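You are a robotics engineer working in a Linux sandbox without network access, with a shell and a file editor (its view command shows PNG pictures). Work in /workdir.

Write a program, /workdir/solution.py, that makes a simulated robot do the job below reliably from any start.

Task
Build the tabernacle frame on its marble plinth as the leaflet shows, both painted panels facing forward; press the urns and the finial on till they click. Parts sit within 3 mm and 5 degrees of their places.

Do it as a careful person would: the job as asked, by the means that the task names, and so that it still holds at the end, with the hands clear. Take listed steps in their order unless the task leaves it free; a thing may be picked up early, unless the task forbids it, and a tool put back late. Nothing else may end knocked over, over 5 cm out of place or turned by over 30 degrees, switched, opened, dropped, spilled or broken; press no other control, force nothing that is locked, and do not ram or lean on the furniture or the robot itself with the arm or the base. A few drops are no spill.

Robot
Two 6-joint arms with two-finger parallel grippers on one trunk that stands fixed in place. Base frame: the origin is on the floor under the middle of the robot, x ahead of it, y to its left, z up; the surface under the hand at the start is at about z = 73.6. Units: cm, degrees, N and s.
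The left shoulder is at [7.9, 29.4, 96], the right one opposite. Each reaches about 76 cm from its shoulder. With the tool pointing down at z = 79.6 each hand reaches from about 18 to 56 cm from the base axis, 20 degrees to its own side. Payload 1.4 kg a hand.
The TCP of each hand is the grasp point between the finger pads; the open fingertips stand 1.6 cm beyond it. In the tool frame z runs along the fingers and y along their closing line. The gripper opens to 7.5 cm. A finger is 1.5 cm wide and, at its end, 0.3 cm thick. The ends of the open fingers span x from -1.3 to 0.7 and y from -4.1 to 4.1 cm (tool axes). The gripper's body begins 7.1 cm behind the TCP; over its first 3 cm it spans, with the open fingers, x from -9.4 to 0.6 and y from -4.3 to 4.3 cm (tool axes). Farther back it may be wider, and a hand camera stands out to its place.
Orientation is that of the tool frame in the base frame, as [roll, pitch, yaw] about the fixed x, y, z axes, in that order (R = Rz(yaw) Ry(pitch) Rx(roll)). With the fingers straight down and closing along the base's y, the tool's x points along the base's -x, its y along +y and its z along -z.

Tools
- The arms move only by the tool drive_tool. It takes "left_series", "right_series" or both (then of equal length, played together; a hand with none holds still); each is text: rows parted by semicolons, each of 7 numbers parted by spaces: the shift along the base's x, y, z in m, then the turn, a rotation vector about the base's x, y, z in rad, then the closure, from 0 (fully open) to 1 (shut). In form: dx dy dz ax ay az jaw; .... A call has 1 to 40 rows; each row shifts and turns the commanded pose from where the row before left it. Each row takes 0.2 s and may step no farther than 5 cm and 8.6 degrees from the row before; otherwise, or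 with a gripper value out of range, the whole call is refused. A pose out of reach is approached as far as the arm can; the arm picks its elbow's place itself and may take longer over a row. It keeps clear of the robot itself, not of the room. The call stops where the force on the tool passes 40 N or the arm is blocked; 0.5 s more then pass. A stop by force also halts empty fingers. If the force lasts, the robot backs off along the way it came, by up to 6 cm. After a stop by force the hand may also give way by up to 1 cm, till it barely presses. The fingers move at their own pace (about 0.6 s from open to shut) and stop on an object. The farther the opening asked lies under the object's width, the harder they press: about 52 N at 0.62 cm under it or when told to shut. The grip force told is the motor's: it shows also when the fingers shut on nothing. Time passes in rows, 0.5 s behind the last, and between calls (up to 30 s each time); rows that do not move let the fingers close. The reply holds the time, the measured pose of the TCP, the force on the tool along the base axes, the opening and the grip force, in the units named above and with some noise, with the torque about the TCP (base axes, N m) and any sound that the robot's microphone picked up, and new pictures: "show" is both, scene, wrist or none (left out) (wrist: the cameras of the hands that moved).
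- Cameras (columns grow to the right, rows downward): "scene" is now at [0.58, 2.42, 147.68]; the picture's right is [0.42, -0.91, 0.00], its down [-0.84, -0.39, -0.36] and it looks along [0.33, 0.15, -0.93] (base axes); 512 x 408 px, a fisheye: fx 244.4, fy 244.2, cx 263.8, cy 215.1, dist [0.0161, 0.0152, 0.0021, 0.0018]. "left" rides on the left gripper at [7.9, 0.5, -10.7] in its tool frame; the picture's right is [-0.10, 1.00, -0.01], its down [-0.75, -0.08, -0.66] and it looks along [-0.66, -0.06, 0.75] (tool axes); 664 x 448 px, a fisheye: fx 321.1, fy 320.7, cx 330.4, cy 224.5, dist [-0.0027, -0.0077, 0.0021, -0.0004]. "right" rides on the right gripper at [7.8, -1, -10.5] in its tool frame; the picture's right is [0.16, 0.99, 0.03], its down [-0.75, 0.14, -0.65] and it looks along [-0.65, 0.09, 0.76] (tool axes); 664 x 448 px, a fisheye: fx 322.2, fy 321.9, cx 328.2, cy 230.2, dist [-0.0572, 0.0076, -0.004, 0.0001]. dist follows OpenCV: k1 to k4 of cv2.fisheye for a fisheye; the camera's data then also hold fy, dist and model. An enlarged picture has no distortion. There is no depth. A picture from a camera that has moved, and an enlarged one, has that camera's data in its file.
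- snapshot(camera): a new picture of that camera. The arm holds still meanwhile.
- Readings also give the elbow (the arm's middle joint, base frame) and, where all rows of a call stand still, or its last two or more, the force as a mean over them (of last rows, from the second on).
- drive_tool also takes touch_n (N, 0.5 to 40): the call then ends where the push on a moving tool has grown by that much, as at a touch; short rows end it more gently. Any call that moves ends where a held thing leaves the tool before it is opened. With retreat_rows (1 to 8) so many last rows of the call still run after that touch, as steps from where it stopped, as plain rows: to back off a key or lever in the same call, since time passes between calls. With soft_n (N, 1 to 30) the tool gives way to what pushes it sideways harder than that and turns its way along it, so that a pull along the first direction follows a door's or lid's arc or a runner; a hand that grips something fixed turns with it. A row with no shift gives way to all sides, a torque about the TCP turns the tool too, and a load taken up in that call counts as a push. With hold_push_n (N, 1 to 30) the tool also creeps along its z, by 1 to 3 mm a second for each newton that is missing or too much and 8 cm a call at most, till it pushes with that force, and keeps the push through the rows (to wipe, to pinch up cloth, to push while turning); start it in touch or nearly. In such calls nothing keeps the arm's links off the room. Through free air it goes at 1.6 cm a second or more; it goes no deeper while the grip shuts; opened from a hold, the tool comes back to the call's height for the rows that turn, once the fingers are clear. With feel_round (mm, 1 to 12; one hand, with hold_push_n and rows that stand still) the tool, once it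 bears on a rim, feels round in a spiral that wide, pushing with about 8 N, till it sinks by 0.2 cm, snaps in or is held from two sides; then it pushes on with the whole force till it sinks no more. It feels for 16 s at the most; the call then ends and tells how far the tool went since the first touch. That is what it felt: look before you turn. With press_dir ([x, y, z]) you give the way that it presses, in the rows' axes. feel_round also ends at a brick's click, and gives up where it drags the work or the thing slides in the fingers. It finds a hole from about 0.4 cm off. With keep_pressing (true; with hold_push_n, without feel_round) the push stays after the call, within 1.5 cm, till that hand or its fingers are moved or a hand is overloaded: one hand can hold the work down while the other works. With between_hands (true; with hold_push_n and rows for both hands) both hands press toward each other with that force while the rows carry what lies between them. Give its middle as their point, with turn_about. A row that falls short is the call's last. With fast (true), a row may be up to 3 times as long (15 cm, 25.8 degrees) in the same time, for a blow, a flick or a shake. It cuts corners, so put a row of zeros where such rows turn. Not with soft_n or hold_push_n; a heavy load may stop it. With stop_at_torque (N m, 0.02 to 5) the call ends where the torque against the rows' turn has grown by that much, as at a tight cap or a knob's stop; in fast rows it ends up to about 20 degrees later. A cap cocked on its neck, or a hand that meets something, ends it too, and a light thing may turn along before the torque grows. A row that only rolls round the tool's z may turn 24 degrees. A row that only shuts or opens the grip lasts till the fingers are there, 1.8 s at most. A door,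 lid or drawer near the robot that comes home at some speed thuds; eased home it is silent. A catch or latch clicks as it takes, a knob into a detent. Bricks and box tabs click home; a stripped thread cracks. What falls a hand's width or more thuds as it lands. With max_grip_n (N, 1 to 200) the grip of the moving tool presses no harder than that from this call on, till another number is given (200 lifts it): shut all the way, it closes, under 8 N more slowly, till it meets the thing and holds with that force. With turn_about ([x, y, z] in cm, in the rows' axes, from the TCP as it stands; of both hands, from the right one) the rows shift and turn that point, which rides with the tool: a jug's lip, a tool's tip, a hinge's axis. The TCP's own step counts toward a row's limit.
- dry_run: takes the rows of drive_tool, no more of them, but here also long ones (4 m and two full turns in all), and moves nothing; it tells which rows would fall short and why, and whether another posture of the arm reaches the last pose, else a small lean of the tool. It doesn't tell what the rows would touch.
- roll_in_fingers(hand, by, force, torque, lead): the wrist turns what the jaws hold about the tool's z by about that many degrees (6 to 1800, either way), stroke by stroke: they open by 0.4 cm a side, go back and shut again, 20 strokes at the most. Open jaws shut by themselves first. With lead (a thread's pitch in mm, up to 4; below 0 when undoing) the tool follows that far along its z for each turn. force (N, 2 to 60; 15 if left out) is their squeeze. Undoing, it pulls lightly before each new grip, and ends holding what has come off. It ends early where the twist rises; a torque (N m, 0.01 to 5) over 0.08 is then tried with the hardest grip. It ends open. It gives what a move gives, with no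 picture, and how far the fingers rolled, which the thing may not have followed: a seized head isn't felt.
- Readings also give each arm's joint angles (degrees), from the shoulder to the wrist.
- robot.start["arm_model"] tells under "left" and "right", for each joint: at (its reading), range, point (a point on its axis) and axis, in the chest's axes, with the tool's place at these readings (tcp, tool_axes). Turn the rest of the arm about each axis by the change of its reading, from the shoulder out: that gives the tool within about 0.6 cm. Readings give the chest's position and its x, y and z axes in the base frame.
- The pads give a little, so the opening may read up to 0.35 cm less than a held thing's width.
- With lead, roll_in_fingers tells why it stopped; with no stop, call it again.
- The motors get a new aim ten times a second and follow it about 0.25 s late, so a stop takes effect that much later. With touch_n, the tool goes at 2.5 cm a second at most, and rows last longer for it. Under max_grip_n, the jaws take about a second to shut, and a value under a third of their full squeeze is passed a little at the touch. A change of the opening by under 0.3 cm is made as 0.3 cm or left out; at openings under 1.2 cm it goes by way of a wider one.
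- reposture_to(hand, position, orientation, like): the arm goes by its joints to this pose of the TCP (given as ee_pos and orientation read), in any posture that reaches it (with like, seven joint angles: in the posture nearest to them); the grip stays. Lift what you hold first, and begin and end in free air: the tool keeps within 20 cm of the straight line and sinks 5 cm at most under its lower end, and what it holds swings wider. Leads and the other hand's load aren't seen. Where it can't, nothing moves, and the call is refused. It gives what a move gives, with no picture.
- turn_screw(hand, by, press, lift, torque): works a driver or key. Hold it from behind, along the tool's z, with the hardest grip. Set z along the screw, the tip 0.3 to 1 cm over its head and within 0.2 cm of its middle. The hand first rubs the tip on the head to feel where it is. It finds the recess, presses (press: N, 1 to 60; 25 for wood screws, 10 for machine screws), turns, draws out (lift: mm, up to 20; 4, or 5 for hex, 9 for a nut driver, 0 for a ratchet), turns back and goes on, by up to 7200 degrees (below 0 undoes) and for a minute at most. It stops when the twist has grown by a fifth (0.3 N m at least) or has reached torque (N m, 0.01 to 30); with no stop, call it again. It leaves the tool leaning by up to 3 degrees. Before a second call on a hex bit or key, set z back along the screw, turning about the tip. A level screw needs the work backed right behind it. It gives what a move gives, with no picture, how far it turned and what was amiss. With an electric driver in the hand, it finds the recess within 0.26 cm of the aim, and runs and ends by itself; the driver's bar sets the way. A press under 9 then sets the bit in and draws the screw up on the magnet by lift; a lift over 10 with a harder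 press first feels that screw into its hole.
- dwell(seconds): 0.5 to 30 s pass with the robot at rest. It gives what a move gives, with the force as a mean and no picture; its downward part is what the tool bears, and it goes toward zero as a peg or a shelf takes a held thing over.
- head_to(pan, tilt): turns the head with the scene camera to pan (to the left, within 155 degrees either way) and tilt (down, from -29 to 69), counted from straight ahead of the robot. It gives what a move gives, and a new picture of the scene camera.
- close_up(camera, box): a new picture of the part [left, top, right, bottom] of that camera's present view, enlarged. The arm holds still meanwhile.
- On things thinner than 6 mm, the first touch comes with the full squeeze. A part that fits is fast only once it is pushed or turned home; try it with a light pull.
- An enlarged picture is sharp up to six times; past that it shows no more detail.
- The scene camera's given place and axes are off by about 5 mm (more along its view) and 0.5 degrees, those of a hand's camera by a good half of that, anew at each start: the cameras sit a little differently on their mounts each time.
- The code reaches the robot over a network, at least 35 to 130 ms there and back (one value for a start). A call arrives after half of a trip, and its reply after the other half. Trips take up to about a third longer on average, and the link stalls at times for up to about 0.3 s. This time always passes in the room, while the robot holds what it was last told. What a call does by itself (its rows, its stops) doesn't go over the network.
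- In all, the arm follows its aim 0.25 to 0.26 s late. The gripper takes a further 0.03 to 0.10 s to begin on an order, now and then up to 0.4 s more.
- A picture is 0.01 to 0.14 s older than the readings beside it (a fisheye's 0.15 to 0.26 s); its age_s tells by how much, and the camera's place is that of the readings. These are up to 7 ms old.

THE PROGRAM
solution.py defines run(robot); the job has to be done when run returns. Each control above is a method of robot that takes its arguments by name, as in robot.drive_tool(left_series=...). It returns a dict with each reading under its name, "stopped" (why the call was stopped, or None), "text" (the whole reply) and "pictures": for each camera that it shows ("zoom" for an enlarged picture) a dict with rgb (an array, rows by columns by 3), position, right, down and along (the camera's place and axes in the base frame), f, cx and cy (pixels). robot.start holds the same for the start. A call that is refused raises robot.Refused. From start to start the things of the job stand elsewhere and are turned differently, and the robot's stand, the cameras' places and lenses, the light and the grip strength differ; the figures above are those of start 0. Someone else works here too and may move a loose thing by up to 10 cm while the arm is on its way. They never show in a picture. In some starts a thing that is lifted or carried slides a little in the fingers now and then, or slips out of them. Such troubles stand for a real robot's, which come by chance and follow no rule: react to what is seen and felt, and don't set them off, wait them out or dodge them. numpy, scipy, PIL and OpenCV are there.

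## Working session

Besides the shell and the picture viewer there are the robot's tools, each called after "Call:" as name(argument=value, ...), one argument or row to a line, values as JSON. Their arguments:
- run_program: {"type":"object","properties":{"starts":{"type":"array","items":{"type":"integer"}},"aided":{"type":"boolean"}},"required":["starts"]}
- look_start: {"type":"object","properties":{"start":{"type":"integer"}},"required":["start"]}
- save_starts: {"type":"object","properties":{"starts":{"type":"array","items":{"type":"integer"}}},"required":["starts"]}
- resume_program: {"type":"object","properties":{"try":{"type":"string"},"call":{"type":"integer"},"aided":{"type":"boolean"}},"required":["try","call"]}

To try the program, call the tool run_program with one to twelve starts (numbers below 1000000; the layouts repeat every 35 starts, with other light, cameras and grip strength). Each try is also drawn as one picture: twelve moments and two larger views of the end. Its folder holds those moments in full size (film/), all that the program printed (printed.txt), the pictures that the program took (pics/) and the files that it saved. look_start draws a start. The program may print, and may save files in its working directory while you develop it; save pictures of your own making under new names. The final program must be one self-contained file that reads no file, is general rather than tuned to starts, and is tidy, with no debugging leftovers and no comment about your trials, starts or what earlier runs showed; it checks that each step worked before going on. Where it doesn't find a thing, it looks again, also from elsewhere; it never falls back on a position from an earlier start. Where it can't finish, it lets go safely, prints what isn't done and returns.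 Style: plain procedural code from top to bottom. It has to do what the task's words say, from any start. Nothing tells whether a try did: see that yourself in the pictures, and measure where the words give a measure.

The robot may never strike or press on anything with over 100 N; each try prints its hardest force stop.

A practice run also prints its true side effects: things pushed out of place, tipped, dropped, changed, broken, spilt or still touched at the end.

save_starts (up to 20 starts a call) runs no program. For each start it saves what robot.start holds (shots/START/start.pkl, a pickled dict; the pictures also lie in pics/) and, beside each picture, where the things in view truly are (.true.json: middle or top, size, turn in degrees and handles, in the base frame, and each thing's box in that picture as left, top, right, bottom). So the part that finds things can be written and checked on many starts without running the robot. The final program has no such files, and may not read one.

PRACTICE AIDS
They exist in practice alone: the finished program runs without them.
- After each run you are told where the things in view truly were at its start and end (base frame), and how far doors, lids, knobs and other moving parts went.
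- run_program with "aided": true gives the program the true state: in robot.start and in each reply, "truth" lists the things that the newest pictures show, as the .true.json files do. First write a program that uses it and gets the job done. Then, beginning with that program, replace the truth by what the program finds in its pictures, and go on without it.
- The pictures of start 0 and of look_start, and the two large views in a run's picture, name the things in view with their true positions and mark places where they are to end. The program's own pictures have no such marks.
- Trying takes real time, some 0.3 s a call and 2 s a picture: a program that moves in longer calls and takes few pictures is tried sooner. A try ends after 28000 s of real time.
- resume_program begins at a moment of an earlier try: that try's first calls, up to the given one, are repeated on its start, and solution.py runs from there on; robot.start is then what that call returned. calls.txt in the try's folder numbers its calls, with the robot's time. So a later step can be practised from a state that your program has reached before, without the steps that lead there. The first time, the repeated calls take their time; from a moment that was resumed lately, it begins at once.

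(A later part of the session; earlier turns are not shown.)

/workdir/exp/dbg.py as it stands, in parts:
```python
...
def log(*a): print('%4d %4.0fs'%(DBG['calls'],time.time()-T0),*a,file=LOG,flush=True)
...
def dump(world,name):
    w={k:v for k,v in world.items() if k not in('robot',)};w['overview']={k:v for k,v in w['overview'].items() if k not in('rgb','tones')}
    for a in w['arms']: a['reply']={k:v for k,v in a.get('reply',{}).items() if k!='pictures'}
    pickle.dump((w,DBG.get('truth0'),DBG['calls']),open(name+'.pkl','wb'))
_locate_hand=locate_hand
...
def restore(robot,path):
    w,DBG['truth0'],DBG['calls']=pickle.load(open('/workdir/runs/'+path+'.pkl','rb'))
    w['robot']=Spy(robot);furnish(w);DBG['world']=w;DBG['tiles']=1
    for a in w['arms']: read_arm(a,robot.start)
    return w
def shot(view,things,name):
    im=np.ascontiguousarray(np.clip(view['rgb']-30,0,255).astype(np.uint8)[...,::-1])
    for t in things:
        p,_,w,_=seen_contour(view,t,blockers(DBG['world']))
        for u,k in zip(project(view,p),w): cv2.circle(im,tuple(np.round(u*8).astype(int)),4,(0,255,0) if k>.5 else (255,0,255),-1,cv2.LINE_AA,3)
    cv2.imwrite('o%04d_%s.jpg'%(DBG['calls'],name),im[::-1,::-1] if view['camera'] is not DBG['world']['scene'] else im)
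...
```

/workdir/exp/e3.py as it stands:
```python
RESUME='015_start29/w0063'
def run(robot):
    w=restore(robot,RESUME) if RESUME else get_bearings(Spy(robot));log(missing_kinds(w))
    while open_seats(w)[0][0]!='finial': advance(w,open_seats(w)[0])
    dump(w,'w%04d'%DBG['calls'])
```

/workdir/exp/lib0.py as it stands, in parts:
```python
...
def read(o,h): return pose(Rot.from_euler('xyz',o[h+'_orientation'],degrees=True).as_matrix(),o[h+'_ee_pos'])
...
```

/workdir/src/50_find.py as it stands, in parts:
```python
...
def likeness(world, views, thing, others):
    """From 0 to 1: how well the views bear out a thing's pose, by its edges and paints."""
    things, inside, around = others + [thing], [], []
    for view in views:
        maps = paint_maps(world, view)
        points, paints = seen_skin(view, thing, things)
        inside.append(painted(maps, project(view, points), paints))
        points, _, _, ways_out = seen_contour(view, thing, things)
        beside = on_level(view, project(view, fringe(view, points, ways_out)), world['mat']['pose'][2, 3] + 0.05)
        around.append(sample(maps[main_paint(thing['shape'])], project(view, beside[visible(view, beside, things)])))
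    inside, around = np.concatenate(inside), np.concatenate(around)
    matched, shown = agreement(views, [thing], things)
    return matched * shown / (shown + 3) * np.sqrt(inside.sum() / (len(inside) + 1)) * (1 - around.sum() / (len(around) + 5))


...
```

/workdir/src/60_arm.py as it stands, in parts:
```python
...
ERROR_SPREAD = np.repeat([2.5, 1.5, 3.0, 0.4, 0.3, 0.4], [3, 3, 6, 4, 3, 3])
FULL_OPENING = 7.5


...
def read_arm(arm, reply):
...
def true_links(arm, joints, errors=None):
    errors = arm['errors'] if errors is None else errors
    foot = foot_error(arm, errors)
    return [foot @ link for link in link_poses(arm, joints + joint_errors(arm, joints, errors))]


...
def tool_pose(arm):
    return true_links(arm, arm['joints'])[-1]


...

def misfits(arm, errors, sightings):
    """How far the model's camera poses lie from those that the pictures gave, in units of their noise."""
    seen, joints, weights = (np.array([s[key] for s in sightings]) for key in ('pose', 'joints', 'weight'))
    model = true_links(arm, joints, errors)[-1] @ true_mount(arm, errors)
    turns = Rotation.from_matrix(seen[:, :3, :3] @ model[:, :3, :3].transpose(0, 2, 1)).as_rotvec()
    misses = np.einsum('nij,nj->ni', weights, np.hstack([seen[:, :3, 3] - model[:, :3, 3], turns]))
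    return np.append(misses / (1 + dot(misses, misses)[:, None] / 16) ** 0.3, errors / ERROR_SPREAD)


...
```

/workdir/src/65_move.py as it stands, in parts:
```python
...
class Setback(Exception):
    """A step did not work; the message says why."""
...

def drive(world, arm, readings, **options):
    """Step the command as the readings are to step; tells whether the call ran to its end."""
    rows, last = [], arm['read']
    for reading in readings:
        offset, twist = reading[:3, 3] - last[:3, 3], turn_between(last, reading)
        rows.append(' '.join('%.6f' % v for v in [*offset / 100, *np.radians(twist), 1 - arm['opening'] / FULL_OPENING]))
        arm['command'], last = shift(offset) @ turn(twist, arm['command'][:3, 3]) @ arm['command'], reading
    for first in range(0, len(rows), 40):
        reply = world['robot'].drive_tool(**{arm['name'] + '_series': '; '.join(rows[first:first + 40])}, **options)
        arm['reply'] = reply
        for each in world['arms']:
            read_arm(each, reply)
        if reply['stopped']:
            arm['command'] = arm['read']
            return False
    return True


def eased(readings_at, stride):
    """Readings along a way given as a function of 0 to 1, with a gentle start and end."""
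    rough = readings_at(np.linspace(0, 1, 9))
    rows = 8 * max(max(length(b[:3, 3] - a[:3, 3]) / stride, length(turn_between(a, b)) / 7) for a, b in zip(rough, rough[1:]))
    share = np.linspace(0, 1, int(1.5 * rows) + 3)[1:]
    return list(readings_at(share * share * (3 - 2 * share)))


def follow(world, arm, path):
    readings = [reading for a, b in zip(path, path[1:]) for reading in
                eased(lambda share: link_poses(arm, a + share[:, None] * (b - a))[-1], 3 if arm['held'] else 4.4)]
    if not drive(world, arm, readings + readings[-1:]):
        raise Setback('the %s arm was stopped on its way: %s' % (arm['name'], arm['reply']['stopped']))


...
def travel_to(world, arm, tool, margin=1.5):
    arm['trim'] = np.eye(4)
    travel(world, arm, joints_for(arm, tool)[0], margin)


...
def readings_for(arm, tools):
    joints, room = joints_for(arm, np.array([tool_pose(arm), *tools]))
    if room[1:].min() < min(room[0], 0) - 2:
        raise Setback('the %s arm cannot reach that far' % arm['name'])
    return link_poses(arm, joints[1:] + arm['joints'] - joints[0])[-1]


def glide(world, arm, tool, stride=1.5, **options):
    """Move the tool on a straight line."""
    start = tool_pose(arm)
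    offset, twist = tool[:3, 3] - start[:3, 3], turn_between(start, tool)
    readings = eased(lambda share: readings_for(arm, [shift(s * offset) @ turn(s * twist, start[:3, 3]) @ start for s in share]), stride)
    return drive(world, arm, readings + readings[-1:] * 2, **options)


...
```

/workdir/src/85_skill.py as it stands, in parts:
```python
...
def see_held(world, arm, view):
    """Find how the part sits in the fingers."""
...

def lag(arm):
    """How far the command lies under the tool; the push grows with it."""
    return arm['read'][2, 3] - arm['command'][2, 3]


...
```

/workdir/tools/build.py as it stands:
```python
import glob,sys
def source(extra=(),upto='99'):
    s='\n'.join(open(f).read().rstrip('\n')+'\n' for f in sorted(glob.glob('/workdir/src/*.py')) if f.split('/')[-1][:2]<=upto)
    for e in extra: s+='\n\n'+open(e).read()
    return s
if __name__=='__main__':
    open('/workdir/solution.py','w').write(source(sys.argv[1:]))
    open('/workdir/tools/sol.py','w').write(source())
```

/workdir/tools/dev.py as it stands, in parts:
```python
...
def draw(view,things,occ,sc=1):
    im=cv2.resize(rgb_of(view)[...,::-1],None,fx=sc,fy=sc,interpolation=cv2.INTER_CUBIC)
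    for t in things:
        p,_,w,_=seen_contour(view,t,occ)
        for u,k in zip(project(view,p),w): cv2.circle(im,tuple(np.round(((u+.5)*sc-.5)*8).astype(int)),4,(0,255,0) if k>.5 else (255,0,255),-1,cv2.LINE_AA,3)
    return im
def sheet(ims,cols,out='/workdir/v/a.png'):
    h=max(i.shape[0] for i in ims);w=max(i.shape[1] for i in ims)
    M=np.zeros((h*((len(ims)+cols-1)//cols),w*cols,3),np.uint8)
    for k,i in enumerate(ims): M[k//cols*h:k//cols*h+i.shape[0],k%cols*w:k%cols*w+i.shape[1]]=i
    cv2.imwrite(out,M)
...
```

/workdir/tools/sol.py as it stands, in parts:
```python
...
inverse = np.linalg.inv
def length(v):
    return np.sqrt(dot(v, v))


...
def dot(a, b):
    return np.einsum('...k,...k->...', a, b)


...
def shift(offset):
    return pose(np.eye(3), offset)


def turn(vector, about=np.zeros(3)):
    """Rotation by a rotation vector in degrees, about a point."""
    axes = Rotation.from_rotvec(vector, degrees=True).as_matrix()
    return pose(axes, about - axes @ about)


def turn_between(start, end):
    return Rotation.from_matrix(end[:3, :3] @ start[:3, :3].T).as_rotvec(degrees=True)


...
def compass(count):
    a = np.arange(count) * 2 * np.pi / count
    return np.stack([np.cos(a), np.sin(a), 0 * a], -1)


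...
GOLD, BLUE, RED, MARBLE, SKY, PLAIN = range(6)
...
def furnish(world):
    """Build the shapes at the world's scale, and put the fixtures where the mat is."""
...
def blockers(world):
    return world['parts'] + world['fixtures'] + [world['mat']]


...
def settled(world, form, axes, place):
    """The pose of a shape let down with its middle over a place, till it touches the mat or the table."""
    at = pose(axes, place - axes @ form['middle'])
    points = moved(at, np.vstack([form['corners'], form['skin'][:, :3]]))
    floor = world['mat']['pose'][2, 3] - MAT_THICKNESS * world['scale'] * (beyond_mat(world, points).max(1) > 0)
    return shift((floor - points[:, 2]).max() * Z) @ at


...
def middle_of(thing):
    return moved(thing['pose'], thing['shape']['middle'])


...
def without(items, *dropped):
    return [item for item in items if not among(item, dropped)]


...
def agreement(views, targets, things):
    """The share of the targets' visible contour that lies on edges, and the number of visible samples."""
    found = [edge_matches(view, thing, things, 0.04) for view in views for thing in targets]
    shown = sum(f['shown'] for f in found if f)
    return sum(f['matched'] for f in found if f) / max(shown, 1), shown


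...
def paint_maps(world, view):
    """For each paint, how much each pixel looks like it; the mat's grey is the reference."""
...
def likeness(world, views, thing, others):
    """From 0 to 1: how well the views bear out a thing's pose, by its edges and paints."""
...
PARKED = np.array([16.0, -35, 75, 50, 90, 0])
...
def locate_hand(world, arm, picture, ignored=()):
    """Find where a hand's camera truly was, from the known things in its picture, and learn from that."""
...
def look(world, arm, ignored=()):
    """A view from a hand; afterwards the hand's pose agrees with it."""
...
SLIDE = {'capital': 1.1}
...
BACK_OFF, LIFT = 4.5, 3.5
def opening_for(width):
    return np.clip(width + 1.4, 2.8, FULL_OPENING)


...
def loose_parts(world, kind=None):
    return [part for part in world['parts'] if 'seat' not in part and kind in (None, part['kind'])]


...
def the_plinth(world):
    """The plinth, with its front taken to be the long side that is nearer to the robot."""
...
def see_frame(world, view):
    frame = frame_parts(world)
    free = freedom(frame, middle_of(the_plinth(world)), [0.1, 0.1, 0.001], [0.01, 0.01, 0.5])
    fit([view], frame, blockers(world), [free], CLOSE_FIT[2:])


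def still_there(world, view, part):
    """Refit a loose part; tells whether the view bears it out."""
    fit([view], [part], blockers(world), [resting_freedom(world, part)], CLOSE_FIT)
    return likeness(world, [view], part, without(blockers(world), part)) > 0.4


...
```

```bash
cd /workdir
python - <<'EOF'
import re
p='src/60_arm.py';s=open(p).read();s=s.replace("arm['command'] = arm['read']","arm['aim'] = arm['read']").replace("-90)\n\n\n\n","-90)\n\n\n")
s=s.replace('''def misfits(''','''def overdrive(arm, joints, points):
    """Degrees by which the joints' command must lead for each newton that presses down at a point of the hand."""
    torques = [dot(np.cross(points - link[..., :3, 3], -Z), link[..., :3, axis]) * (1 if axis == 1 else arm['side'])
               for link, axis in zip(true_links(arm, joints), (2, 1, 1, 1, 0, 2))]
    return np.stack(torques, -1) / STIFFNESS


def misfits(''').replace("FULL_OPENING = 7.5\n","STIFFNESS = np.repeat([122, 17.5], 3)  # N cm per degree\nFULL_OPENING = 7.5\n")
open(p,'w').write(s)
p='src/65_move.py';s=open(p).read()
a=s.index('def drive(');b=s.index('def eased(')
s=s[:a]+'''def drive(world, arm, readings, touching=False, **options):
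    """Command the arm so that, unhindered, it would give these readings.

    The arm's aim is the reading that its command stands for; after a move in free air that is the actual one.
    """
    jaw = 1 - arm['opening'] / FULL_OPENING
    rows = [' '.join('%.6f' % v for v in [*(b - a)[:3, 3] / 100, *np.radians(turn_between(a, b)), jaw])
            for a, b in zip([arm['aim'], *readings], readings)]
    for first in range(0, len(rows), 40):
        reply = world['robot'].drive_tool(**{arm['name'] + '_series': '; '.join(rows[first:first + 40])}, **options)
        for each in world['arms']:
            read_arm(each, reply)
        arm['aim'] = readings[-1] if touching and not reply['stopped'] else arm['read']
        if reply['stopped']:
            raise Setback('the %s arm was stopped: %s' % (arm['name'], reply['stopped']))
    return reply


'''+s[b:]
s=s.replace('''    if not drive(world, arm, readings + readings[-1:]):
        raise Setback('the %s arm was stopped on its way: %s' % (arm['name'], arm['reply']['stopped']))
''','''    drive(world, arm, readings + readings[-1:])
''')
a=s.index('def glide(')
s=s[:a]+'''def glide(world, arm, tool, stride=1.5, touching=False):
    """Move the tool on a straight line."""
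    start, end = arm['aim'], readings_for(arm, [tool])[0]
    offset, twist = (end - start)[:3, 3], turn_between(start, end)
    readings = eased(lambda share: [shift(s * offset) @ turn(s * twist, start[:3, 3]) @ start for s in share], stride)
    drive(world, arm, readings + [end, end], touching)


def home_in(world, arm, tool, within):
    """Go to a nearby pose, and make up for what the joints' friction leaves."""
    for _ in range(5):
        glide(world, arm, tool)
        if length((tool - tool_pose(arm))[:3, 3]) < within:
            break


def swirl(world, arm, tool, rise, touching=False):
    """Close in on a pose in a narrowing spiral, which leaves the joints in the middle of their play."""
    offsets = np.linspace(1, 0, 13)[:, None] * (0.35 * np.resize(compass(4), (13, 3)) + rise * Z)
    drive(world, arm, readings_for(arm, [shift(offset) @ tool for offset in [rise * Z, *offsets, 0 * Z]]), touching)


def set_opening(world, arm, opening, **options):
    arm['opening'] = float(np.clip(opening, 0, FULL_OPENING))
    drive(world, arm, [arm['aim']] * 3, **options)
'''
open(p,'w').write(s)
p='src/85_skill.py';s=open(p).read()
a=s.index('def lag(')
s=s[:a]+'''def lower(world, arm, goal, depth):
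    """Let the held part straight down, shaking it where it catches; tells whether it came to its goal."""
    part = arm['held']
    height = (part['pose'] - goal)[2, 3]
    tool, lowest = shift(-height * Z) @ tool_pose(arm), 0 if part['kind'] in SLIDE else -0.4
    for _ in range(8):
        aim, before = max(min(height, depth) - 0.8, lowest), min(height, depth - 0.2)
        glide(world, arm, shift(aim * Z) @ tool, 0.4, touching=True)
        log('    low %.2f'%aim, (part['pose'] - goal)[:3, 3], turn_between(goal, part['pose']).round(1), arm['force'].round())
        if (part['pose'] - goal)[2, 3] > max(aim + 0.35, 0.15):
            swirl(world, arm, shift(aim * Z) @ tool, 0, touching=True)
            log('    wig     ', (part['pose'] - goal)[:3, 3], turn_between(goal, part['pose']).round(1), arm['force'].round())
        height = (part['pose'] - goal)[2, 3]
        if aim == lowest or height > before - 0.15:
            break
    return height < 0.25


def let_go(world, arm):
    glide(world, arm, tool_pose(arm))
    arm['held'] = None
    set_opening(world, arm, opening_for(arm['width']))
    glide(world, arm, tool_pose(arm) @ shift(-BACK_OFF * Z))


def set_down(world, arm, place):
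    """Put the held part on the mat."""
    part = arm['held']
    travel_to(world, arm, shift(LIFT * Z) @ place @ inverse(part['in_hand']))
    see_held(world, arm, look(world, arm))
    glide(world, arm, shift(0.5 * Z) @ place @ inverse(part['in_hand']))
    glide(world, arm, shift(-0.35 * Z) @ place @ inverse(part['in_hand']), 0.4, touching=True)
    let_go(world, arm)
    part['pose'] = settled(world, part['shape'], place[:3, :3], middle_of(part))
    if not still_there(world, look(world, arm, [part]), part):
        raise Setback('the %s did not stay where it was put' % part['kind'])


def seat_part(world, arm, place, seat):
    part, plinth = arm['held'], the_plinth(world)
    on_plinth, slide = inverse(plinth['pose']) @ place, SLIDE.get(part['kind'], 0)
    depth = seat[3] * world['scale'] - slide
    clear_of_apron = 0.7 * np.sign(seat[1]) * plinth['pose'][:3, 0] * (part['kind'] == 'pedestal')

    def tool_for(offset):
        return shift(offset) @ plinth['pose'] @ on_plinth @ inverse(part['in_hand'])

    def see_both():
        view = look(world, arm)
        see_frame(world, view)
        see_held(world, arm, view)

    travel_to(world, arm, tool_for(LIFT * Z + clear_of_apron))
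    see_both()
    glide(world, arm, tool_for((depth + 1.2) * Z + clear_of_apron))
    for aside in [0 * Z, *0.22 * compass(5)]:
        hover = aside + (depth + 0.45) * Z
        swirl(world, arm, tool_for(hover), 0.8)
        see_both()
        for _ in range(3):
            miss = (part['pose'] - plinth['pose'] @ on_plinth)[:3, 3] - hover
            log('    hov', aside, miss, turn_between(place, part['pose']).round(1))
            if length(miss * [1, 1, 0.2]) + 0.05 * length(turn_between(tool_pose(arm), tool_for(hover))) < 0.09:
                break
            swirl(world, arm, tool_for(hover), 0.8)
        if lower(world, arm, plinth['pose'] @ on_plinth, depth):
            break
        glide(world, arm, tool_for(hover), 0.5, touching=True)
    else:
        raise Setback('the %s does not go onto its seat' % part['kind'])
    let_go(world, arm)
    home = part['pose'] = shift(-slide * Z) @ plinth['pose'] @ on_plinth
    view = look(world, arm, [part])
    there = still_there(world, view, part)
    log('   seen', there, (part['pose'] - home)[:3, 3], turn_between(home, part['pose']))
    shot(view, world['parts'], 'after')
    part['pose'], part['seat'] = home, seat
'''
open(p,'w').write(s)
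p='exp/dbg.py';s=open(p).read()
s=s.replace("for a in w['arms']: read_arm(a,robot.start)","for a in w['arms']: read_arm(a,robot.start);a['aim']=a['read']").replace("    for a in w['arms']: a['reply']={k:v for k,v in a.get('reply',{}).items() if k!='pictures'}\n","")
open(p,'w').write(s)
EOF
sed -i "s#^RESUME=.*#RESUME='017_start29/w0122'#" exp/e3.py; python tools/build.py exp/dbg.py exp/e3.py
```

```text
(no output)
```

Call:
resume_program(
  try="017_start29",
  call=122,
)

```text
start 29: the program crashed; ended at 447 s after 93 calls; force stops 0; side effects: the hand isn't clear of tb column2; picture: runs/021_start29/film.png
truly, at the start (base frame, cm): marble plinth middle [37.8, 16.1, 75.7], turned -162.0 degrees; blue pedestal middle [25.6, -29.0, 76.6], turned -89.0 degrees; column base middle [33.0, -16.6, 75.4], turned 32.0 degrees; red column middle [47.5, -11.6, 79.7], turned 105.0 degrees; column capital middle [45.5, -30.0, 75.0], turned 133.0 degrees; blue pedestal middle [39.7, -19.5, 76.6], turned -45.0 degrees; column base middle [28.5, 1.6, 75.4], turned -39.0 degrees; red column middle [44.5, -18.3, 79.7], turned -5.0 degrees; column capital middle [47.8, -34.3, 75.0], turned 159.0 degrees; blue apron panel middle [54.2, 13.2, 75.9], turned 89.0 degrees; gilt sill middle [28.5, 43.7, 74.8], turned -103.0 degrees; landscape panel middle [53.5, -16.8, 80.4], turned -22.0 degrees; blue frieze middle [39.8, 41.5, 76.1], turned 102.0 degrees; gilt cornice middle [47.1, 38.2, 75.1], turned 95.0 degrees; gilt pediment middle [53.6, 41.6, 76.3], turned 81.0 degrees; gilt urn middle [42.5, -9.2, 75.3], turned 17.0 degrees
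truly, at the end (base frame, cm): marble plinth middle [37.8, 16.1, 75.7], turned -162.0 degrees; blue pedestal middle [44.5, 18.2, 78.4], turned 18.0 degrees; column base middle [31.2, 13.9, 81.2], turned 156.0 degrees; red column middle [44.6, 18.3, 87.0], turned 147.0 degrees; column capital middle [45.5, -30.0, 75.0], turned 133.0 degrees; blue pedestal middle [31.2, 13.9, 78.4], turned 18.0 degrees; column base middle [44.6, 18.2, 81.2], turned -66.0 degrees; red column middle [44.5, -18.3, 79.7], turned -5.0 degrees; column capital middle [47.8, -34.3, 75.0], turned 159.0 degrees; gilt sill middle [37.9, 16.1, 79.5], turned -162.0 degrees; landscape panel middle [53.5, -16.8, 80.4], turned -22.0 degrees; blue frieze middle [39.8, 41.5, 76.1], turned 102.0 degrees; gilt cornice middle [47.1, 38.2, 75.1], turned 95.0 degrees; gilt pediment middle [53.6, 41.6, 76.3], turned 81.0 degrees; gilt urn middle [42.4, -9.0, 75.3], turned 90.0 degrees; gilt urn middle [61.5, -26.3, 75.3], turned 159.0 degrees
Traceback (most recent call last):
  File "solution.py", line 1835, in run
    while open_seats(w)[0][0]!='finial': advance(w,open_seats(w)[0])
                                         ~~~~~~~^^^^^^^^^^^^^^^^^^^^
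  File "solution.py", line 1829, in advance
    dump(w,'w%04d'%DBG['calls']);log('dump',seat[0]);return _advance(w,seat)
                                                            ~~~~~~~~^^^^^^^^
  File "solution.py", line 1768, in advance
    pick_up(world, move)
    ~~~~~~~^^^^^^^^^^^^^
  File "solution.py", line 1826, in pick_up
    log('==',mv['part']['kind'],'%.0f'%mv['cost'],mv['arm']['name'],mv['final'],'w%.1f tilt %.0f %.0f'%(mv['width'],angle(mv['tool'][:3,2],-Z),angle((mv['place']@mv['grip'])[:3,2],-Z)));return _pick_up(w,mv)
                                                                                                                                                                                                 ~~~~~~~~^^^^^^
  File "solution.py", line 1653, in pick_up
    raise Setback('the %s is not where it was' % part['kind'])
<run_path>.Setback: the column is not where it was
```

```bash
cd /workdir && grep -v -e look -e held runs/021_start29/log.txt | cut -c1-150
```

```text
 122    0s []
 122    0s dump sill
 123    3s == sill 7 left True w4.9 tilt 10 10
 135   23s     hov [0. 0. 0.] [-0.03 -0.07  0.13] [ 0.2  0.1 -0.1]
 136   26s     hov [0. 0. 0.] [-0.09  0.06 -0.13] [0.2 0.1 0. ]
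 137   28s     hov [0. 0. 0.] [0.18 0.05 0.05] [-0.1 -0.3 -0.1]
 139   33s     low 1.08 [-0.01  0.    1.06] [ 0.1  0.  -0.1] [-0.  0.  1.]
 140   36s     low 0.26 [-0.01  0.04  0.22] [ 0.1  0.  -0.1] [0. 0. 1.]
 141   38s     low -0.40 [ 0.    0.02 -0.07] [ 0.1  0.1 -0.1] [ 3. -0.  3.]
 145   42s    seen True [-0.06 -0.04 -0.06] [-0.47  0.17 -0.26]
 145   42s dump base
 145   43s == base 10 left True w2.9 tilt 10 10
 159   60s     hov [0. 0. 0.] [-0.02  0.33  0.16] [-0.7 -0.3 -0. ]
 160   63s     hov [0. 0. 0.] [ 0.02 -0.11  0.06] [-0.1 -0.1  0.1]
 161   66s     hov [0. 0. 0.] [-0.02  0.    0.05] [ 0.1  0.  -0. ]
 162   67s     low -0.05 [-0.01 -0.    0.03] [0.1 0.  0. ] [-0. -0.  1.]
 163   69s     low -0.40 [ 0.01 -0.03 -0.05] [ 0.1 -0.1 -0. ] [ 1. -1.  3.]
 167   73s    seen True [0.06 0.03 0.02] [ 0.85 -0.67 -0.01]
 167   73s dump base
 167   73s == base 10 left True w2.9 tilt 10 10
 182   94s     hov [0. 0. 0.] [ 0.31  0.04 -0.  ] [-1.5 -1.7  0.3]
 183   97s     hov [0. 0. 0.] [-0.07 -0.11 -0.02] [-0.1 -0.   0.3]
 184  100s     hov [0. 0. 0.] [-0.02  0.05  0.08] [ 0.   0.2 -0.2]
 185  103s     low -0.05 [ 0.12 -0.04 -0.01] [-0.  -0.1 -0.2] [ 0. -0.  1.]
 186  105s     low -0.40 [ 0.1  -0.03 -0.17] [-0.1 -0.1 -0.2] [ 1. -0.  3.]
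 190  112s    seen True [0.01 0.   0.12] [0.78 0.89 0.  ]
 190  112s dump column
 190  113s == column 9 left True w1.8 tilt 30 30
 204  132s     hov [0. 0. 0.] [-0.02  0.2  -0.02] [ 0.1  0.1 -0. ]
 205  135s     hov [0. 0. 0.] [ 0.05 -0.08 -0.06] [-0.2 -0.2 -0.2]
 206  138s     hov [0. 0. 0.] [-0.02  0.03  0.06] [ 0.1  0.1 -0.7]
 207  142s     low 0.05 [-0.05 -0.    0.  ] [ 0.1  0.1 -0.3] [-1.  0.  1.]
 208  147s     low -0.40 [ 0.08  0.   -0.01] [ 0.  -0.1 -0.3] [-0. -0.  3.]
 212  156s    seen True [0.03 0.04 0.03] [ 0.18  0.22 -0.  ]
 212  156s dump column
 213  158s == column 8 right True w1.8 tilt 20 20
```

```bash
cd /workdir && tail -5 runs/021_start29/log.txt | cut -c1-150; grep -e look -e held runs/021_start29/log.txt | cut -c1-150 | sed -n 16,30p; ls runs/021_start29/pics | tail -4; cat tools/dev.py tools/mont.py
```

```text
 212  156s   look left [ 16.   8. 112.  31.  91.   8.] m0.86 d0.11 a0.15
 212  156s    seen True [0.03 0.04 0.03] [ 0.18  0.22 -0.  ]
 212  156s dump column
 213  158s == column 8 right True w1.8 tilt 20 20
 215  162s   look right [ 2. 45. 79. 65. 74. 68.] m0.86 d0.16 a0.40
 167   73s   look left [ 27.  44.  75.  67. 100. -56.] m0.98 d0.22 a0.30
 169   76s   look left [ 68.  69.  37.  72.  99. -94.] m0.94 d0.24 a0.32
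 177   83s   look left [ 68.  69.  40.  69.  99. -95.] m0.96 d0.13 a0.34
 177   83s   held base m0.80 [ 0.11 -0.05  0.04] [ 0.04  2.46 -0.02] w 2.88
 179   89s   look left [34. 29. 98. 61. 91. -4.] m0.88 d0.05 a0.27
 179   89s   held base m0.91 [0.05 0.04 0.01] [-0.26 -2.45 -0.01] w 2.88
 182   94s   look left [34. 33. 98. 58. 90. -4.] m0.89 d0.10 a0.21
 182   94s   held base m0.90 [ 0.02  0.01 -0.  ] [-0.17 -1.84 -0.03] w 2.88
 190  112s   look left [34. 35. 91. 67. 90. -4.] m0.91 d0.18 a0.22
 192  115s   look left [43. 53. 56. 41. 84. -5.] m0.94 d0.13 a0.18
 199  122s   look left [44. 62. 40. 47. 84. -5.] m0.77 d0.34 a0.57
 199  122s   held column m0.97 [-0.05 -0.03 -0.1 ] [-0.66  0.4   0.39] w 1.6
 201  126s   look left [ 17.  12. 106.  32.  91.   8.] m0.86 d0.15 a0.26
 201  126s   held column m0.95 [ 0.   -0.   -0.02] [-0.11 -0.    0.06] w 1.6
 204  132s   look left [ 16.  14. 109.  27.  91.   8.] m0.89 d0.15 a0.19
251_left.json
251_left.png
255_right.json
255_right.png
import sys,pickle,os,time,json,glob; sys.path.insert(0,'/workdir/tools')
import build; open('/workdir/tools/sol.py','w').write(build.source())
from sol import *
import sol,lay
np.set_printoptions(precision=2,suppress=True,linewidth=200)
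KIND={'marble plinth':'plinth','blue pedestal':'pedestal','column base':'base','red column':'column','column capital':'capital','blue apron panel':'apron','gilt sill':'sill','landscape panel':'landscape','blue frieze':'frieze','gilt cornice':'cornice','gilt pediment':'pediment','gilt urn':'urn','red finial':'finial'}
SC=np.load('/workdir/v/scales.npy')*.9955
PIECES=kit_pieces()
def true_things(truth,s):
    out=[]
    for t in truth:
        if t['tilt'] or t['name'] not in KIND: continue
        k=KIND[t['name']];sh=shape(PIECES[k],SC[s%35])
        out.append(dict(kind=k,shape=sh,pose=shift(t['centre'][:2]+[t['foot_top_z'][0]])@turn(t['yaw']*Z)))
    return out
def rgb_of(view):
    return np.clip(view['rgb']-30,0,255).astype(np.uint8)
def draw(view,things,occ,sc=1):
    im=cv2.resize(rgb_of(view)[...,::-1],None,fx=sc,fy=sc,interpolation=cv2.INTER_CUBIC)
    for t in things:
        p,_,w,_=seen_contour(view,t,occ)
        for u,k in zip(project(view,p),w): cv2.circle(im,tuple(np.round(((u+.5)*sc-.5)*8).astype(int)),4,(0,255,0) if k>.5 else (255,0,255),-1,cv2.LINE_AA,3)
    return im
def sheet(ims,cols,out='/workdir/v/a.png'):
    h=max(i.shape[0] for i in ims);w=max(i.shape[1] for i in ims)
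    M=np.zeros((h*((len(ims)+cols-1)//cols),w*cols,3),np.uint8)
    for k,i in enumerate(ims): M[k//cols*h:k//cols*h+i.shape[0],k%cols*w:k%cols*w+i.shape[1]]=i
    cv2.imwrite(out,M)
def label(im,t): 
    im=np.ascontiguousarray(im);cv2.putText(im,str(t),(3,15),0,.5,(0,0,0),3);cv2.putText(im,str(t),(3,15),0,.5,(0,255,0));return im
import sys
from PIL import Image
# usage: mont.py out cols scale files...
out,cols,sc=sys.argv[1],int(sys.argv[2]),float(sys.argv[3])
import os
ims=[Image.open(f).convert("RGB").rotate(180 if os.environ.get("R") else 0) for f in sys.argv[4:]]
ims=[i.resize((int(i.width*sc),int(i.height*sc)),Image.LANCZOS) for i in ims]
w=max(i.width for i in ims);h=max(i.height for i in ims)
rows=(len(ims)+cols-1)//cols
M=Image.new('RGB',(w*cols,h*rows))
for k,i in enumerate(ims): M.paste(i,(k%cols*w,k//cols*h))
M.save(out)
```

```bash
cd /workdir && cat runs/021_start29/pics/255_right.json | head -c 600; cat >> tools/dev.py <<'EOF'
def load_world(path):
    w=pickle.load(open('/workdir/runs/'+path+'.pkl','rb'))[0];furnish(w);return w
def load_pic(path):
    p=json.load(open('/workdir/runs/'+path+'.json'));p['rgb']=cv2.imread('/workdir/runs/'+path+'.png')[...,::-1];return p
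EOF
cd tools; python - <<'EOF'
from dev import *
w=load_world('021_start29/w0212');a=w['arms'][1];a['width']=3.2;w['arms'][0]['joints']=PARKED
v=locate_hand(w,a,load_pic('021_start29/pics/255_right'));p=loose_parts(w,'column')[0];P=p['pose']
print(still_there(w,v,p),(p['pose']-P)[:3,3],likeness(w,[v],p,without(blockers(w),p)),agreement([v],[p],blockers(w)))
m=paint_maps(w,v)[RED]
sheet([draw(v,w['parts'],blockers(w))[::-1,::-1],np.dstack([m*255]*3).astype(np.uint8)[::-1,::-1]],2)
EOF
```

```text
{"position": [43.24, -15.52, 96.72], "right": [0.8697, 0.4914, 0.0471], "down": [0.4462, -0.8234, 0.3508], "along": [0.2112, -0.2841, -0.9353], "f": 293.6, "cx": 337.2, "cy": 221.9, "fy": 293.3, "dist": [-0.0115, 0.0178, -0.0018, -0.0001], "model": "fisheye", "age_s": 0.175}False [-0.01  0.02  0.  ] 0.0 (np.float64(0.9856527977044476), np.float64(167.28))
```

View /workdir/v/a.png

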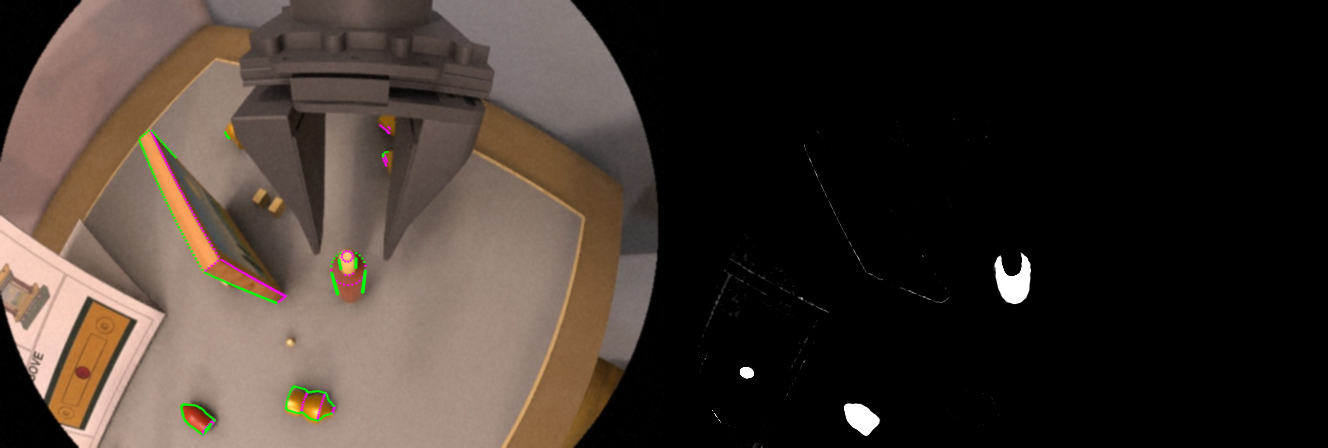

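```bash
cd /workdir && python - <<'EOF'
p='src/50_find.py';s=open(p).read()
s=s.replace("    return matched * shown / (shown + 3) * np.sqrt(inside.sum() / (len(inside) + 1)) * (1 - around.sum() / (len(around) + 5))",
"    filled, spilt = (inside.sum() + 0.5) / (len(inside) + 1), around.sum() / (len(around) + 5)\n    return matched * shown / (shown + 3) * np.sqrt(filled) * (1 - spilt)")
open(p,'w').write(s)
EOF
sed -i "s#^RESUME=.*#RESUME='021_start29/w0212'#" exp/e3.py; python tools/build.py exp/dbg.py exp/e3.py; tail -5 runs/021_start29/calls.txt | cut -c1-100
```

```text
211 433.6 s drive_tool
212 433.7 s snapshot
213 439.0 s drive_tool
214 446.5 s drive_tool
215 446.6 s snapshot
```

Call:
resume_program(
  try="021_start29",
  call=212,
)

```text
start 29: the program crashed; ended at 570 s after 53 calls; force stops 0; side effects: none; picture: runs/022_start29/film.png
truly, at the start (base frame, cm): marble plinth middle [37.8, 16.1, 75.7], turned -162.0 degrees; blue pedestal middle [25.6, -29.0, 76.6], turned -89.0 degrees; column base middle [33.0, -16.6, 75.4], turned 32.0 degrees; red column middle [47.5, -11.6, 79.7], turned 105.0 degrees; column capital middle [45.5, -30.0, 75.0], turned 133.0 degrees; blue pedestal middle [39.7, -19.5, 76.6], turned -45.0 degrees; column base middle [28.5, 1.6, 75.4], turned -39.0 degrees; red column middle [44.5, -18.3, 79.7], turned -5.0 degrees; column capital middle [47.8, -34.3, 75.0], turned 159.0 degrees; blue apron panel middle [54.2, 13.2, 75.9], turned 89.0 degrees; gilt sill middle [28.5, 43.7, 74.8], turned -103.0 degrees; landscape panel middle [53.5, -16.8, 80.4], turned -22.0 degrees; blue frieze middle [39.8, 41.5, 76.1], turned 102.0 degrees; gilt cornice middle [47.1, 38.2, 75.1], turned 95.0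 degrees; gilt pediment middle [53.6, 41.6, 76.3], turned 81.0 degrees; gilt urn middle [42.5, -9.2, 75.3], turned 17.0 degrees
truly, at the end (base frame, cm): marble plinth middle [37.8, 16.1, 75.7], turned -162.0 degrees; blue pedestal middle [44.5, 18.2, 78.4], turned 18.0 degrees; column base middle [31.1, 13.9, 81.2], turned 156.0 degrees; red column middle [44.5, 18.2, 87.0], turned 147.0 degrees; column capital middle [45.5, -30.0, 75.0], turned 133.0 degrees; blue pedestal middle [31.1, 13.9, 78.4], turned 18.0 degrees; column base middle [44.5, 18.2, 81.2], turned -66.0 degrees; red column middle [31.1, 13.9, 87.0], turned 6.0 degrees; column capital middle [47.8, -34.3, 75.0], turned 159.0 degrees; blue apron panel middle [37.8, 16.1, 77.2], turned -162.0 degrees; gilt sill middle [37.8, 16.1, 79.5], turned -162.0 degrees; landscape panel middle [53.5, -16.8, 80.4], turned -22.0 degrees; blue frieze middle [39.8, 41.5, 76.1], turned 102.0 degrees; gilt cornice middle [47.1, 38.2, 75.1], turned 95.0 degrees; gilt pediment middle [53.6, 41.6, 76.3], turned 81.0 degrees; gilt urn middle [42.4, -9.0, 75.3], turned 90.0 degrees
Traceback (most recent call last):
  File "solution.py", line 1836, in run
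    while open_seats(w)[0][0]!='finial': advance(w,open_seats(w)[0])
                                         ~~~~~~~^^^^^^^^^^^^^^^^^^^^
  File "solution.py", line 1830, in advance
    dump(w,'w%04d'%DBG['calls']);log('dump',seat[0]);return _advance(w,seat)
                                                            ~~~~~~~~^^^^^^^^
  File "solution.py", line 1769, in advance
    pick_up(world, move)
    ~~~~~~~^^^^^^^^^^^^^
  File "solution.py", line 1827, in pick_up
    log('==',mv['part']['kind'],'%.0f'%mv['cost'],mv['arm']['name'],mv['final'],'w%.1f tilt %.0f %.0f'%(mv['width'],angle(mv['tool'][:3,2],-Z),angle((mv['place']@mv['grip'])[:3,2],-Z)));return _pick_up(w,mv)
                                                                                                                                                                                                 ~~~~~~~~^^^^^^
  File "solution.py", line 1652, in pick_up
    travel_to(world, arm, move['tool'] @ shift(-BACK_OFF * Z))
    ~~~~~~~~~^^^^^^^^^^^^^^^^^^^^^^^^^^^^^^^^^^^^^^^^^^^^^^^^^
  File "solution.py", line 1158, in travel_to
    travel(world, arm, joints_for(arm, tool)[0], margin)
    ~~~~~~^^^^^^^^^^^^^^^^^^^^^^^^^^^^^^^^^^^^^^^^^^^^^^
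  File "solution.py", line 1153, in travel
    follow(world, arm, plan_path(world, arm, goal, margin))
                       ~~~~~~~~~^^^^^^^^^^^^^^^^^^^^^^^^^^
  File "solution.py", line 1110, in plan_path
    raise Setback('no clear way for the %s arm' % arm['name'])
<run_path>.Setback: no clear way for the right arm
```

```bash
cd /workdir && grep -v -e look -e held runs/022_start29/log.txt | cut -c1-150
```

```text
 212  142s []
 212  142s dump column
 213  145s == column 8 right True w1.8 tilt 20 20
 227  168s     hov [0. 0. 0.] [-0.13 -0.02 -0.28] [-0.6  0.3  0.3]
 228  171s     hov [0. 0. 0.] [-0.11  0.12  0.02] [ 0.2 -0.2  0.2]
 229  174s     hov [0. 0. 0.] [0.03 0.04 0.17] [0.1 0.  0.1]
 230  179s     low 0.05 [0.13 0.2  0.75] [ 0.6 -0.2 -0. ] [-0. -0.  2.]
 231  189s     wig      [0.08 0.29 0.76] [ 0.8 -0.1  0. ] [1. 1. 3.]
 234  196s     hov [0.22 0.   0.  ] [-0.28  0.07  0.07] [-0.1  0.5  0. ]
 235  199s     hov [0.22 0.   0.  ] [0.05 0.05 0.04] [-0.1 -0.2 -0.2]
 236  203s     low 0.05 [0.34 0.07 0.76] [ 0.2 -0.2 -0.2] [2. 1. 4.]
 237  213s     wig      [0.29 0.18 0.77] [ 0.6 -0.3 -0.1] [-1. -1.  2.]
 240  220s     hov [0.07 0.21 0.  ] [ 0.09 -0.14  0.04] [ 0.1 -0.2 -0.3]
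 241  223s     hov [0.07 0.21 0.  ] [ 0.08 -0.04 -0.08] [ 0.1 -0.1 -0.3]
 242  226s     hov [0.07 0.21 0.  ] [-0.06 -0.04 -0.01] [-0.1  0.1  0.1]
 243  230s     low 0.05 [0.09 0.26 0.76] [ 0.1 -0.1  0.1] [2. 2. 4.]
 244  240s     wig      [0.06 0.34 0.76] [ 0.5 -0.2  0.2] [1. 0. 4.]
 247  247s     hov [-0.18  0.13  0.  ] [-0.01  0.04  0.08] [-0.3  0.1  0. ]
 248  251s     low 0.05 [-0.19  0.17  0.74] [-0.1  0.2  0.2] [2. 2. 4.]
 249  260s     wig      [-0.18  0.2   0.74] [0.3 0.1 0.1] [-0.  1.  3.]
 252  267s     hov [-0.18 -0.13  0.  ] [-0.12 -0.02 -0.11] [-0.2 -0.2 -0.2]
 253  270s     hov [-0.18 -0.13  0.  ] [-0.06 -0.1  -0.1 ] [-0.  -0.1 -0.2]
 254  273s     hov [-0.18 -0.13  0.  ] [0.11 0.09 0.17] [ 0.  -0.2 -0.3]
 256  280s     low 0.05 [-0.13  0.13  0.58] [0.9 0.1 0.4] [0. 0. 3.]
 257  287s     wig      [-0.2   0.04  0.02] [0.7 0.2 0.3] [-1. -2. -0.]
 258  291s     low -0.40 [-0.2   0.07 -0.01] [0.8 0.3 0.3] [1. 1. 2.]
 262  298s    seen True [-0.33  0.33  0.02] [3.03 2.32 0.01]
 262  298s dump landscape
 265  307s == landscape 14 right False w0.9 tilt 10 10
```

```bash
cd /workdir && grep -e look -e held runs/022_start29/log.txt | cut -c1-150; cd runs/022_start29; ls o*.jpg; python ../../tools/mont.py ../../v/a.png 2 1 o0222* o0224* o0252* o0262*
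```

```text
 215  149s   look right [ 2. 45. 79. 64. 73. 69.] m0.85 d0.17 a0.40
 222  156s   look right [ 4. 46. 81. 62. 72. 70.] m0.80 d0.15 a0.22
 222  156s   held column m0.87 [ 0.09 -0.    0.06] [-0.53 -0.16 -0.2 ] w 1.76
 224  163s   look right [ 49.  47.  58.  70.  71. 109.] m0.90 d0.12 a0.07
 224  163s   held column m0.92 [-0.    0.01 -0.  ] [0.08 0.08 0.03] w 1.76
 227  168s   look right [ 50.  49.  63.  65.  71. 109.] m0.90 d0.08 a0.12
 227  168s   held column m0.95 [-0.  0. -0.] [0.09 0.09 0.03] w 1.73
 234  196s   look right [ 49.  48.  63.  64.  71. 109.] m0.91 d0.09 a0.19
 234  196s   held column m0.94 [0. 0. 0.] [ 0.28 -0.05  0.1 ] w 1.73
 240  220s   look right [ 49.  48.  64.  63.  71. 109.] m0.90 d0.07 a0.07
 240  220s   held column m0.88 [ 0.    0.01 -0.  ] [-0.09 -0.05 -0.03] w 1.73
 247  247s   look right [ 50.  48.  63.  64.  71. 109.] m0.91 d0.05 a0.06
 247  247s   held column m0.94 [-0.01 -0.01 -0.  ] [ 0.18 -0.12  0.07] w 1.73
 252  267s   look right [ 50.  47.  66.  62.  71. 109.] m0.91 d0.12 a0.14
 252  267s   held column m0.94 [0.01 0.   0.01] [-0.06  0.07 -0.02] w 1.73
 262  298s   look right [ 47.  46.  63.  68.  70. 107.] m0.85 d0.14 a0.23
 265  306s   look right [ -5.  20. 144. -53.  46. -32.] m0.82 d0.12 a0.15
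o0222_column.jpg
o0224_column.jpg
o0227_column.jpg
o0234_column.jpg
o0240_column.jpg
o0247_column.jpg
o0252_column.jpg
o0262_after.jpg
```

View /workdir/v/a.png

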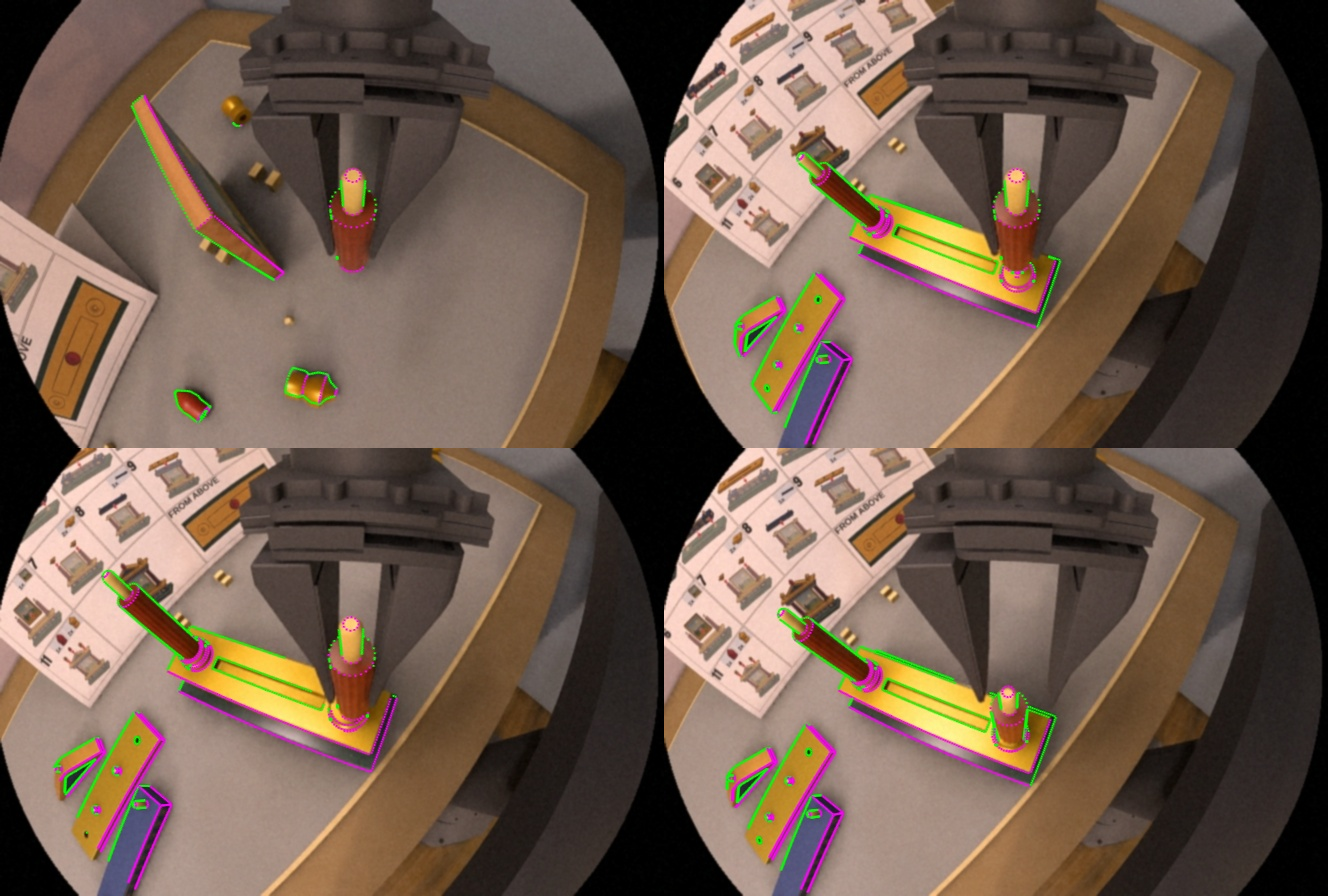

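```bash
cd /workdir && cat > tools/crop.py <<'EOF'
import sys,cv2,numpy as np
# crop.py x0 y0 x1 y1 scale cols files
x0,y0,x1,y1=map(int,sys.argv[1:5]);sc=float(sys.argv[5]);cols=int(sys.argv[6])
ims=[cv2.imread(f) for f in sys.argv[7:]];ims=[i[::-1,::-1] if f.endswith('png') else i for i,f in zip(ims,sys.argv[7:])]
ims=[cv2.resize(i[y0:y1,x0:x1],None,fx=sc,fy=sc,interpolation=cv2.INTER_CUBIC) for i in ims]
ims+=[0*ims[0]]*(-len(ims)%cols)
cv2.imwrite('/workdir/v/a.png',np.vstack([np.hstack(ims[k:k+cols]) for k in range(0,len(ims),cols)]))
EOF
cd runs/022_start29; python ../../tools/crop.py 290 150 420 330 3.5 3 o0222* o0224* o0227*
```

```text
(no output)
```

View /workdir/v/a.png

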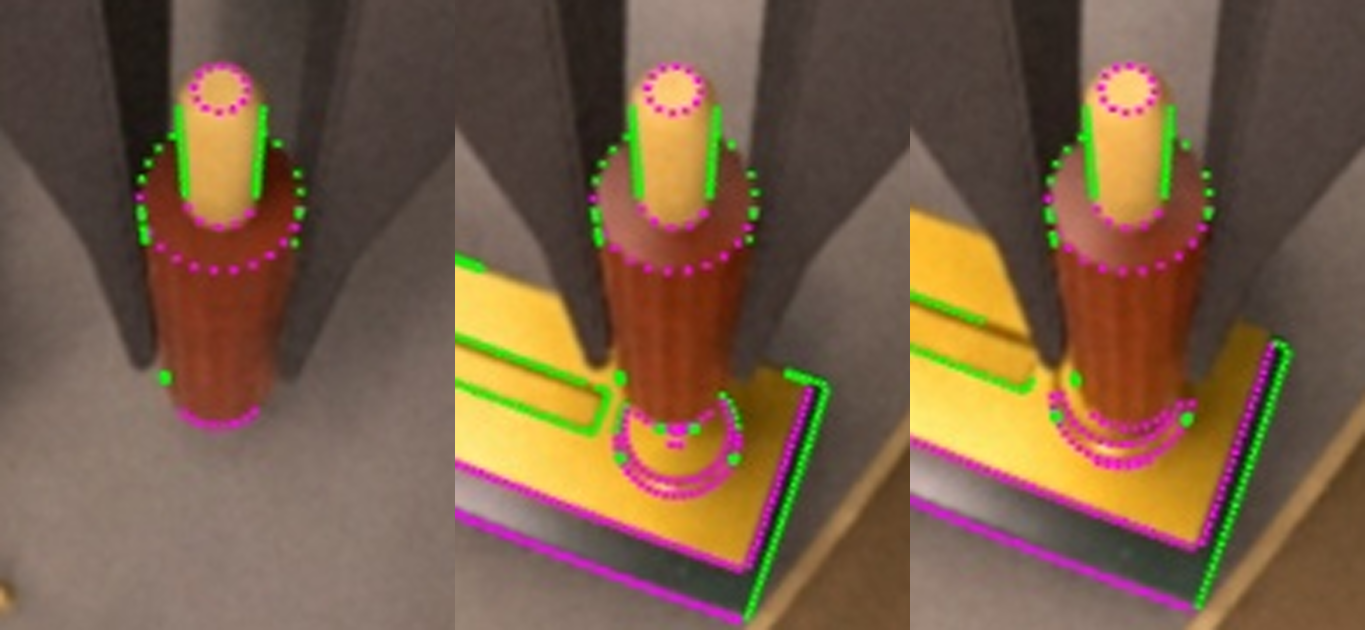

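```bash
cd /workdir/runs/022_start29; ls pics/*.png | tail -12 | tr '\n' ' '; P=($(ls pics/*.png | tail -10)); python ../../tools/crop.py 310 230 400 310 5 3 ${P[2]} ${P[3]} ${P[8]} o0224* o0227* o0262*
```

```text
pics/252_left.png pics/256_right.png pics/263_right.png pics/265_right.png pics/268_right.png pics/276_right.png pics/283_right.png pics/290_right.png pics/296_right.png pics/307_right.png pics/310_right.png 
```

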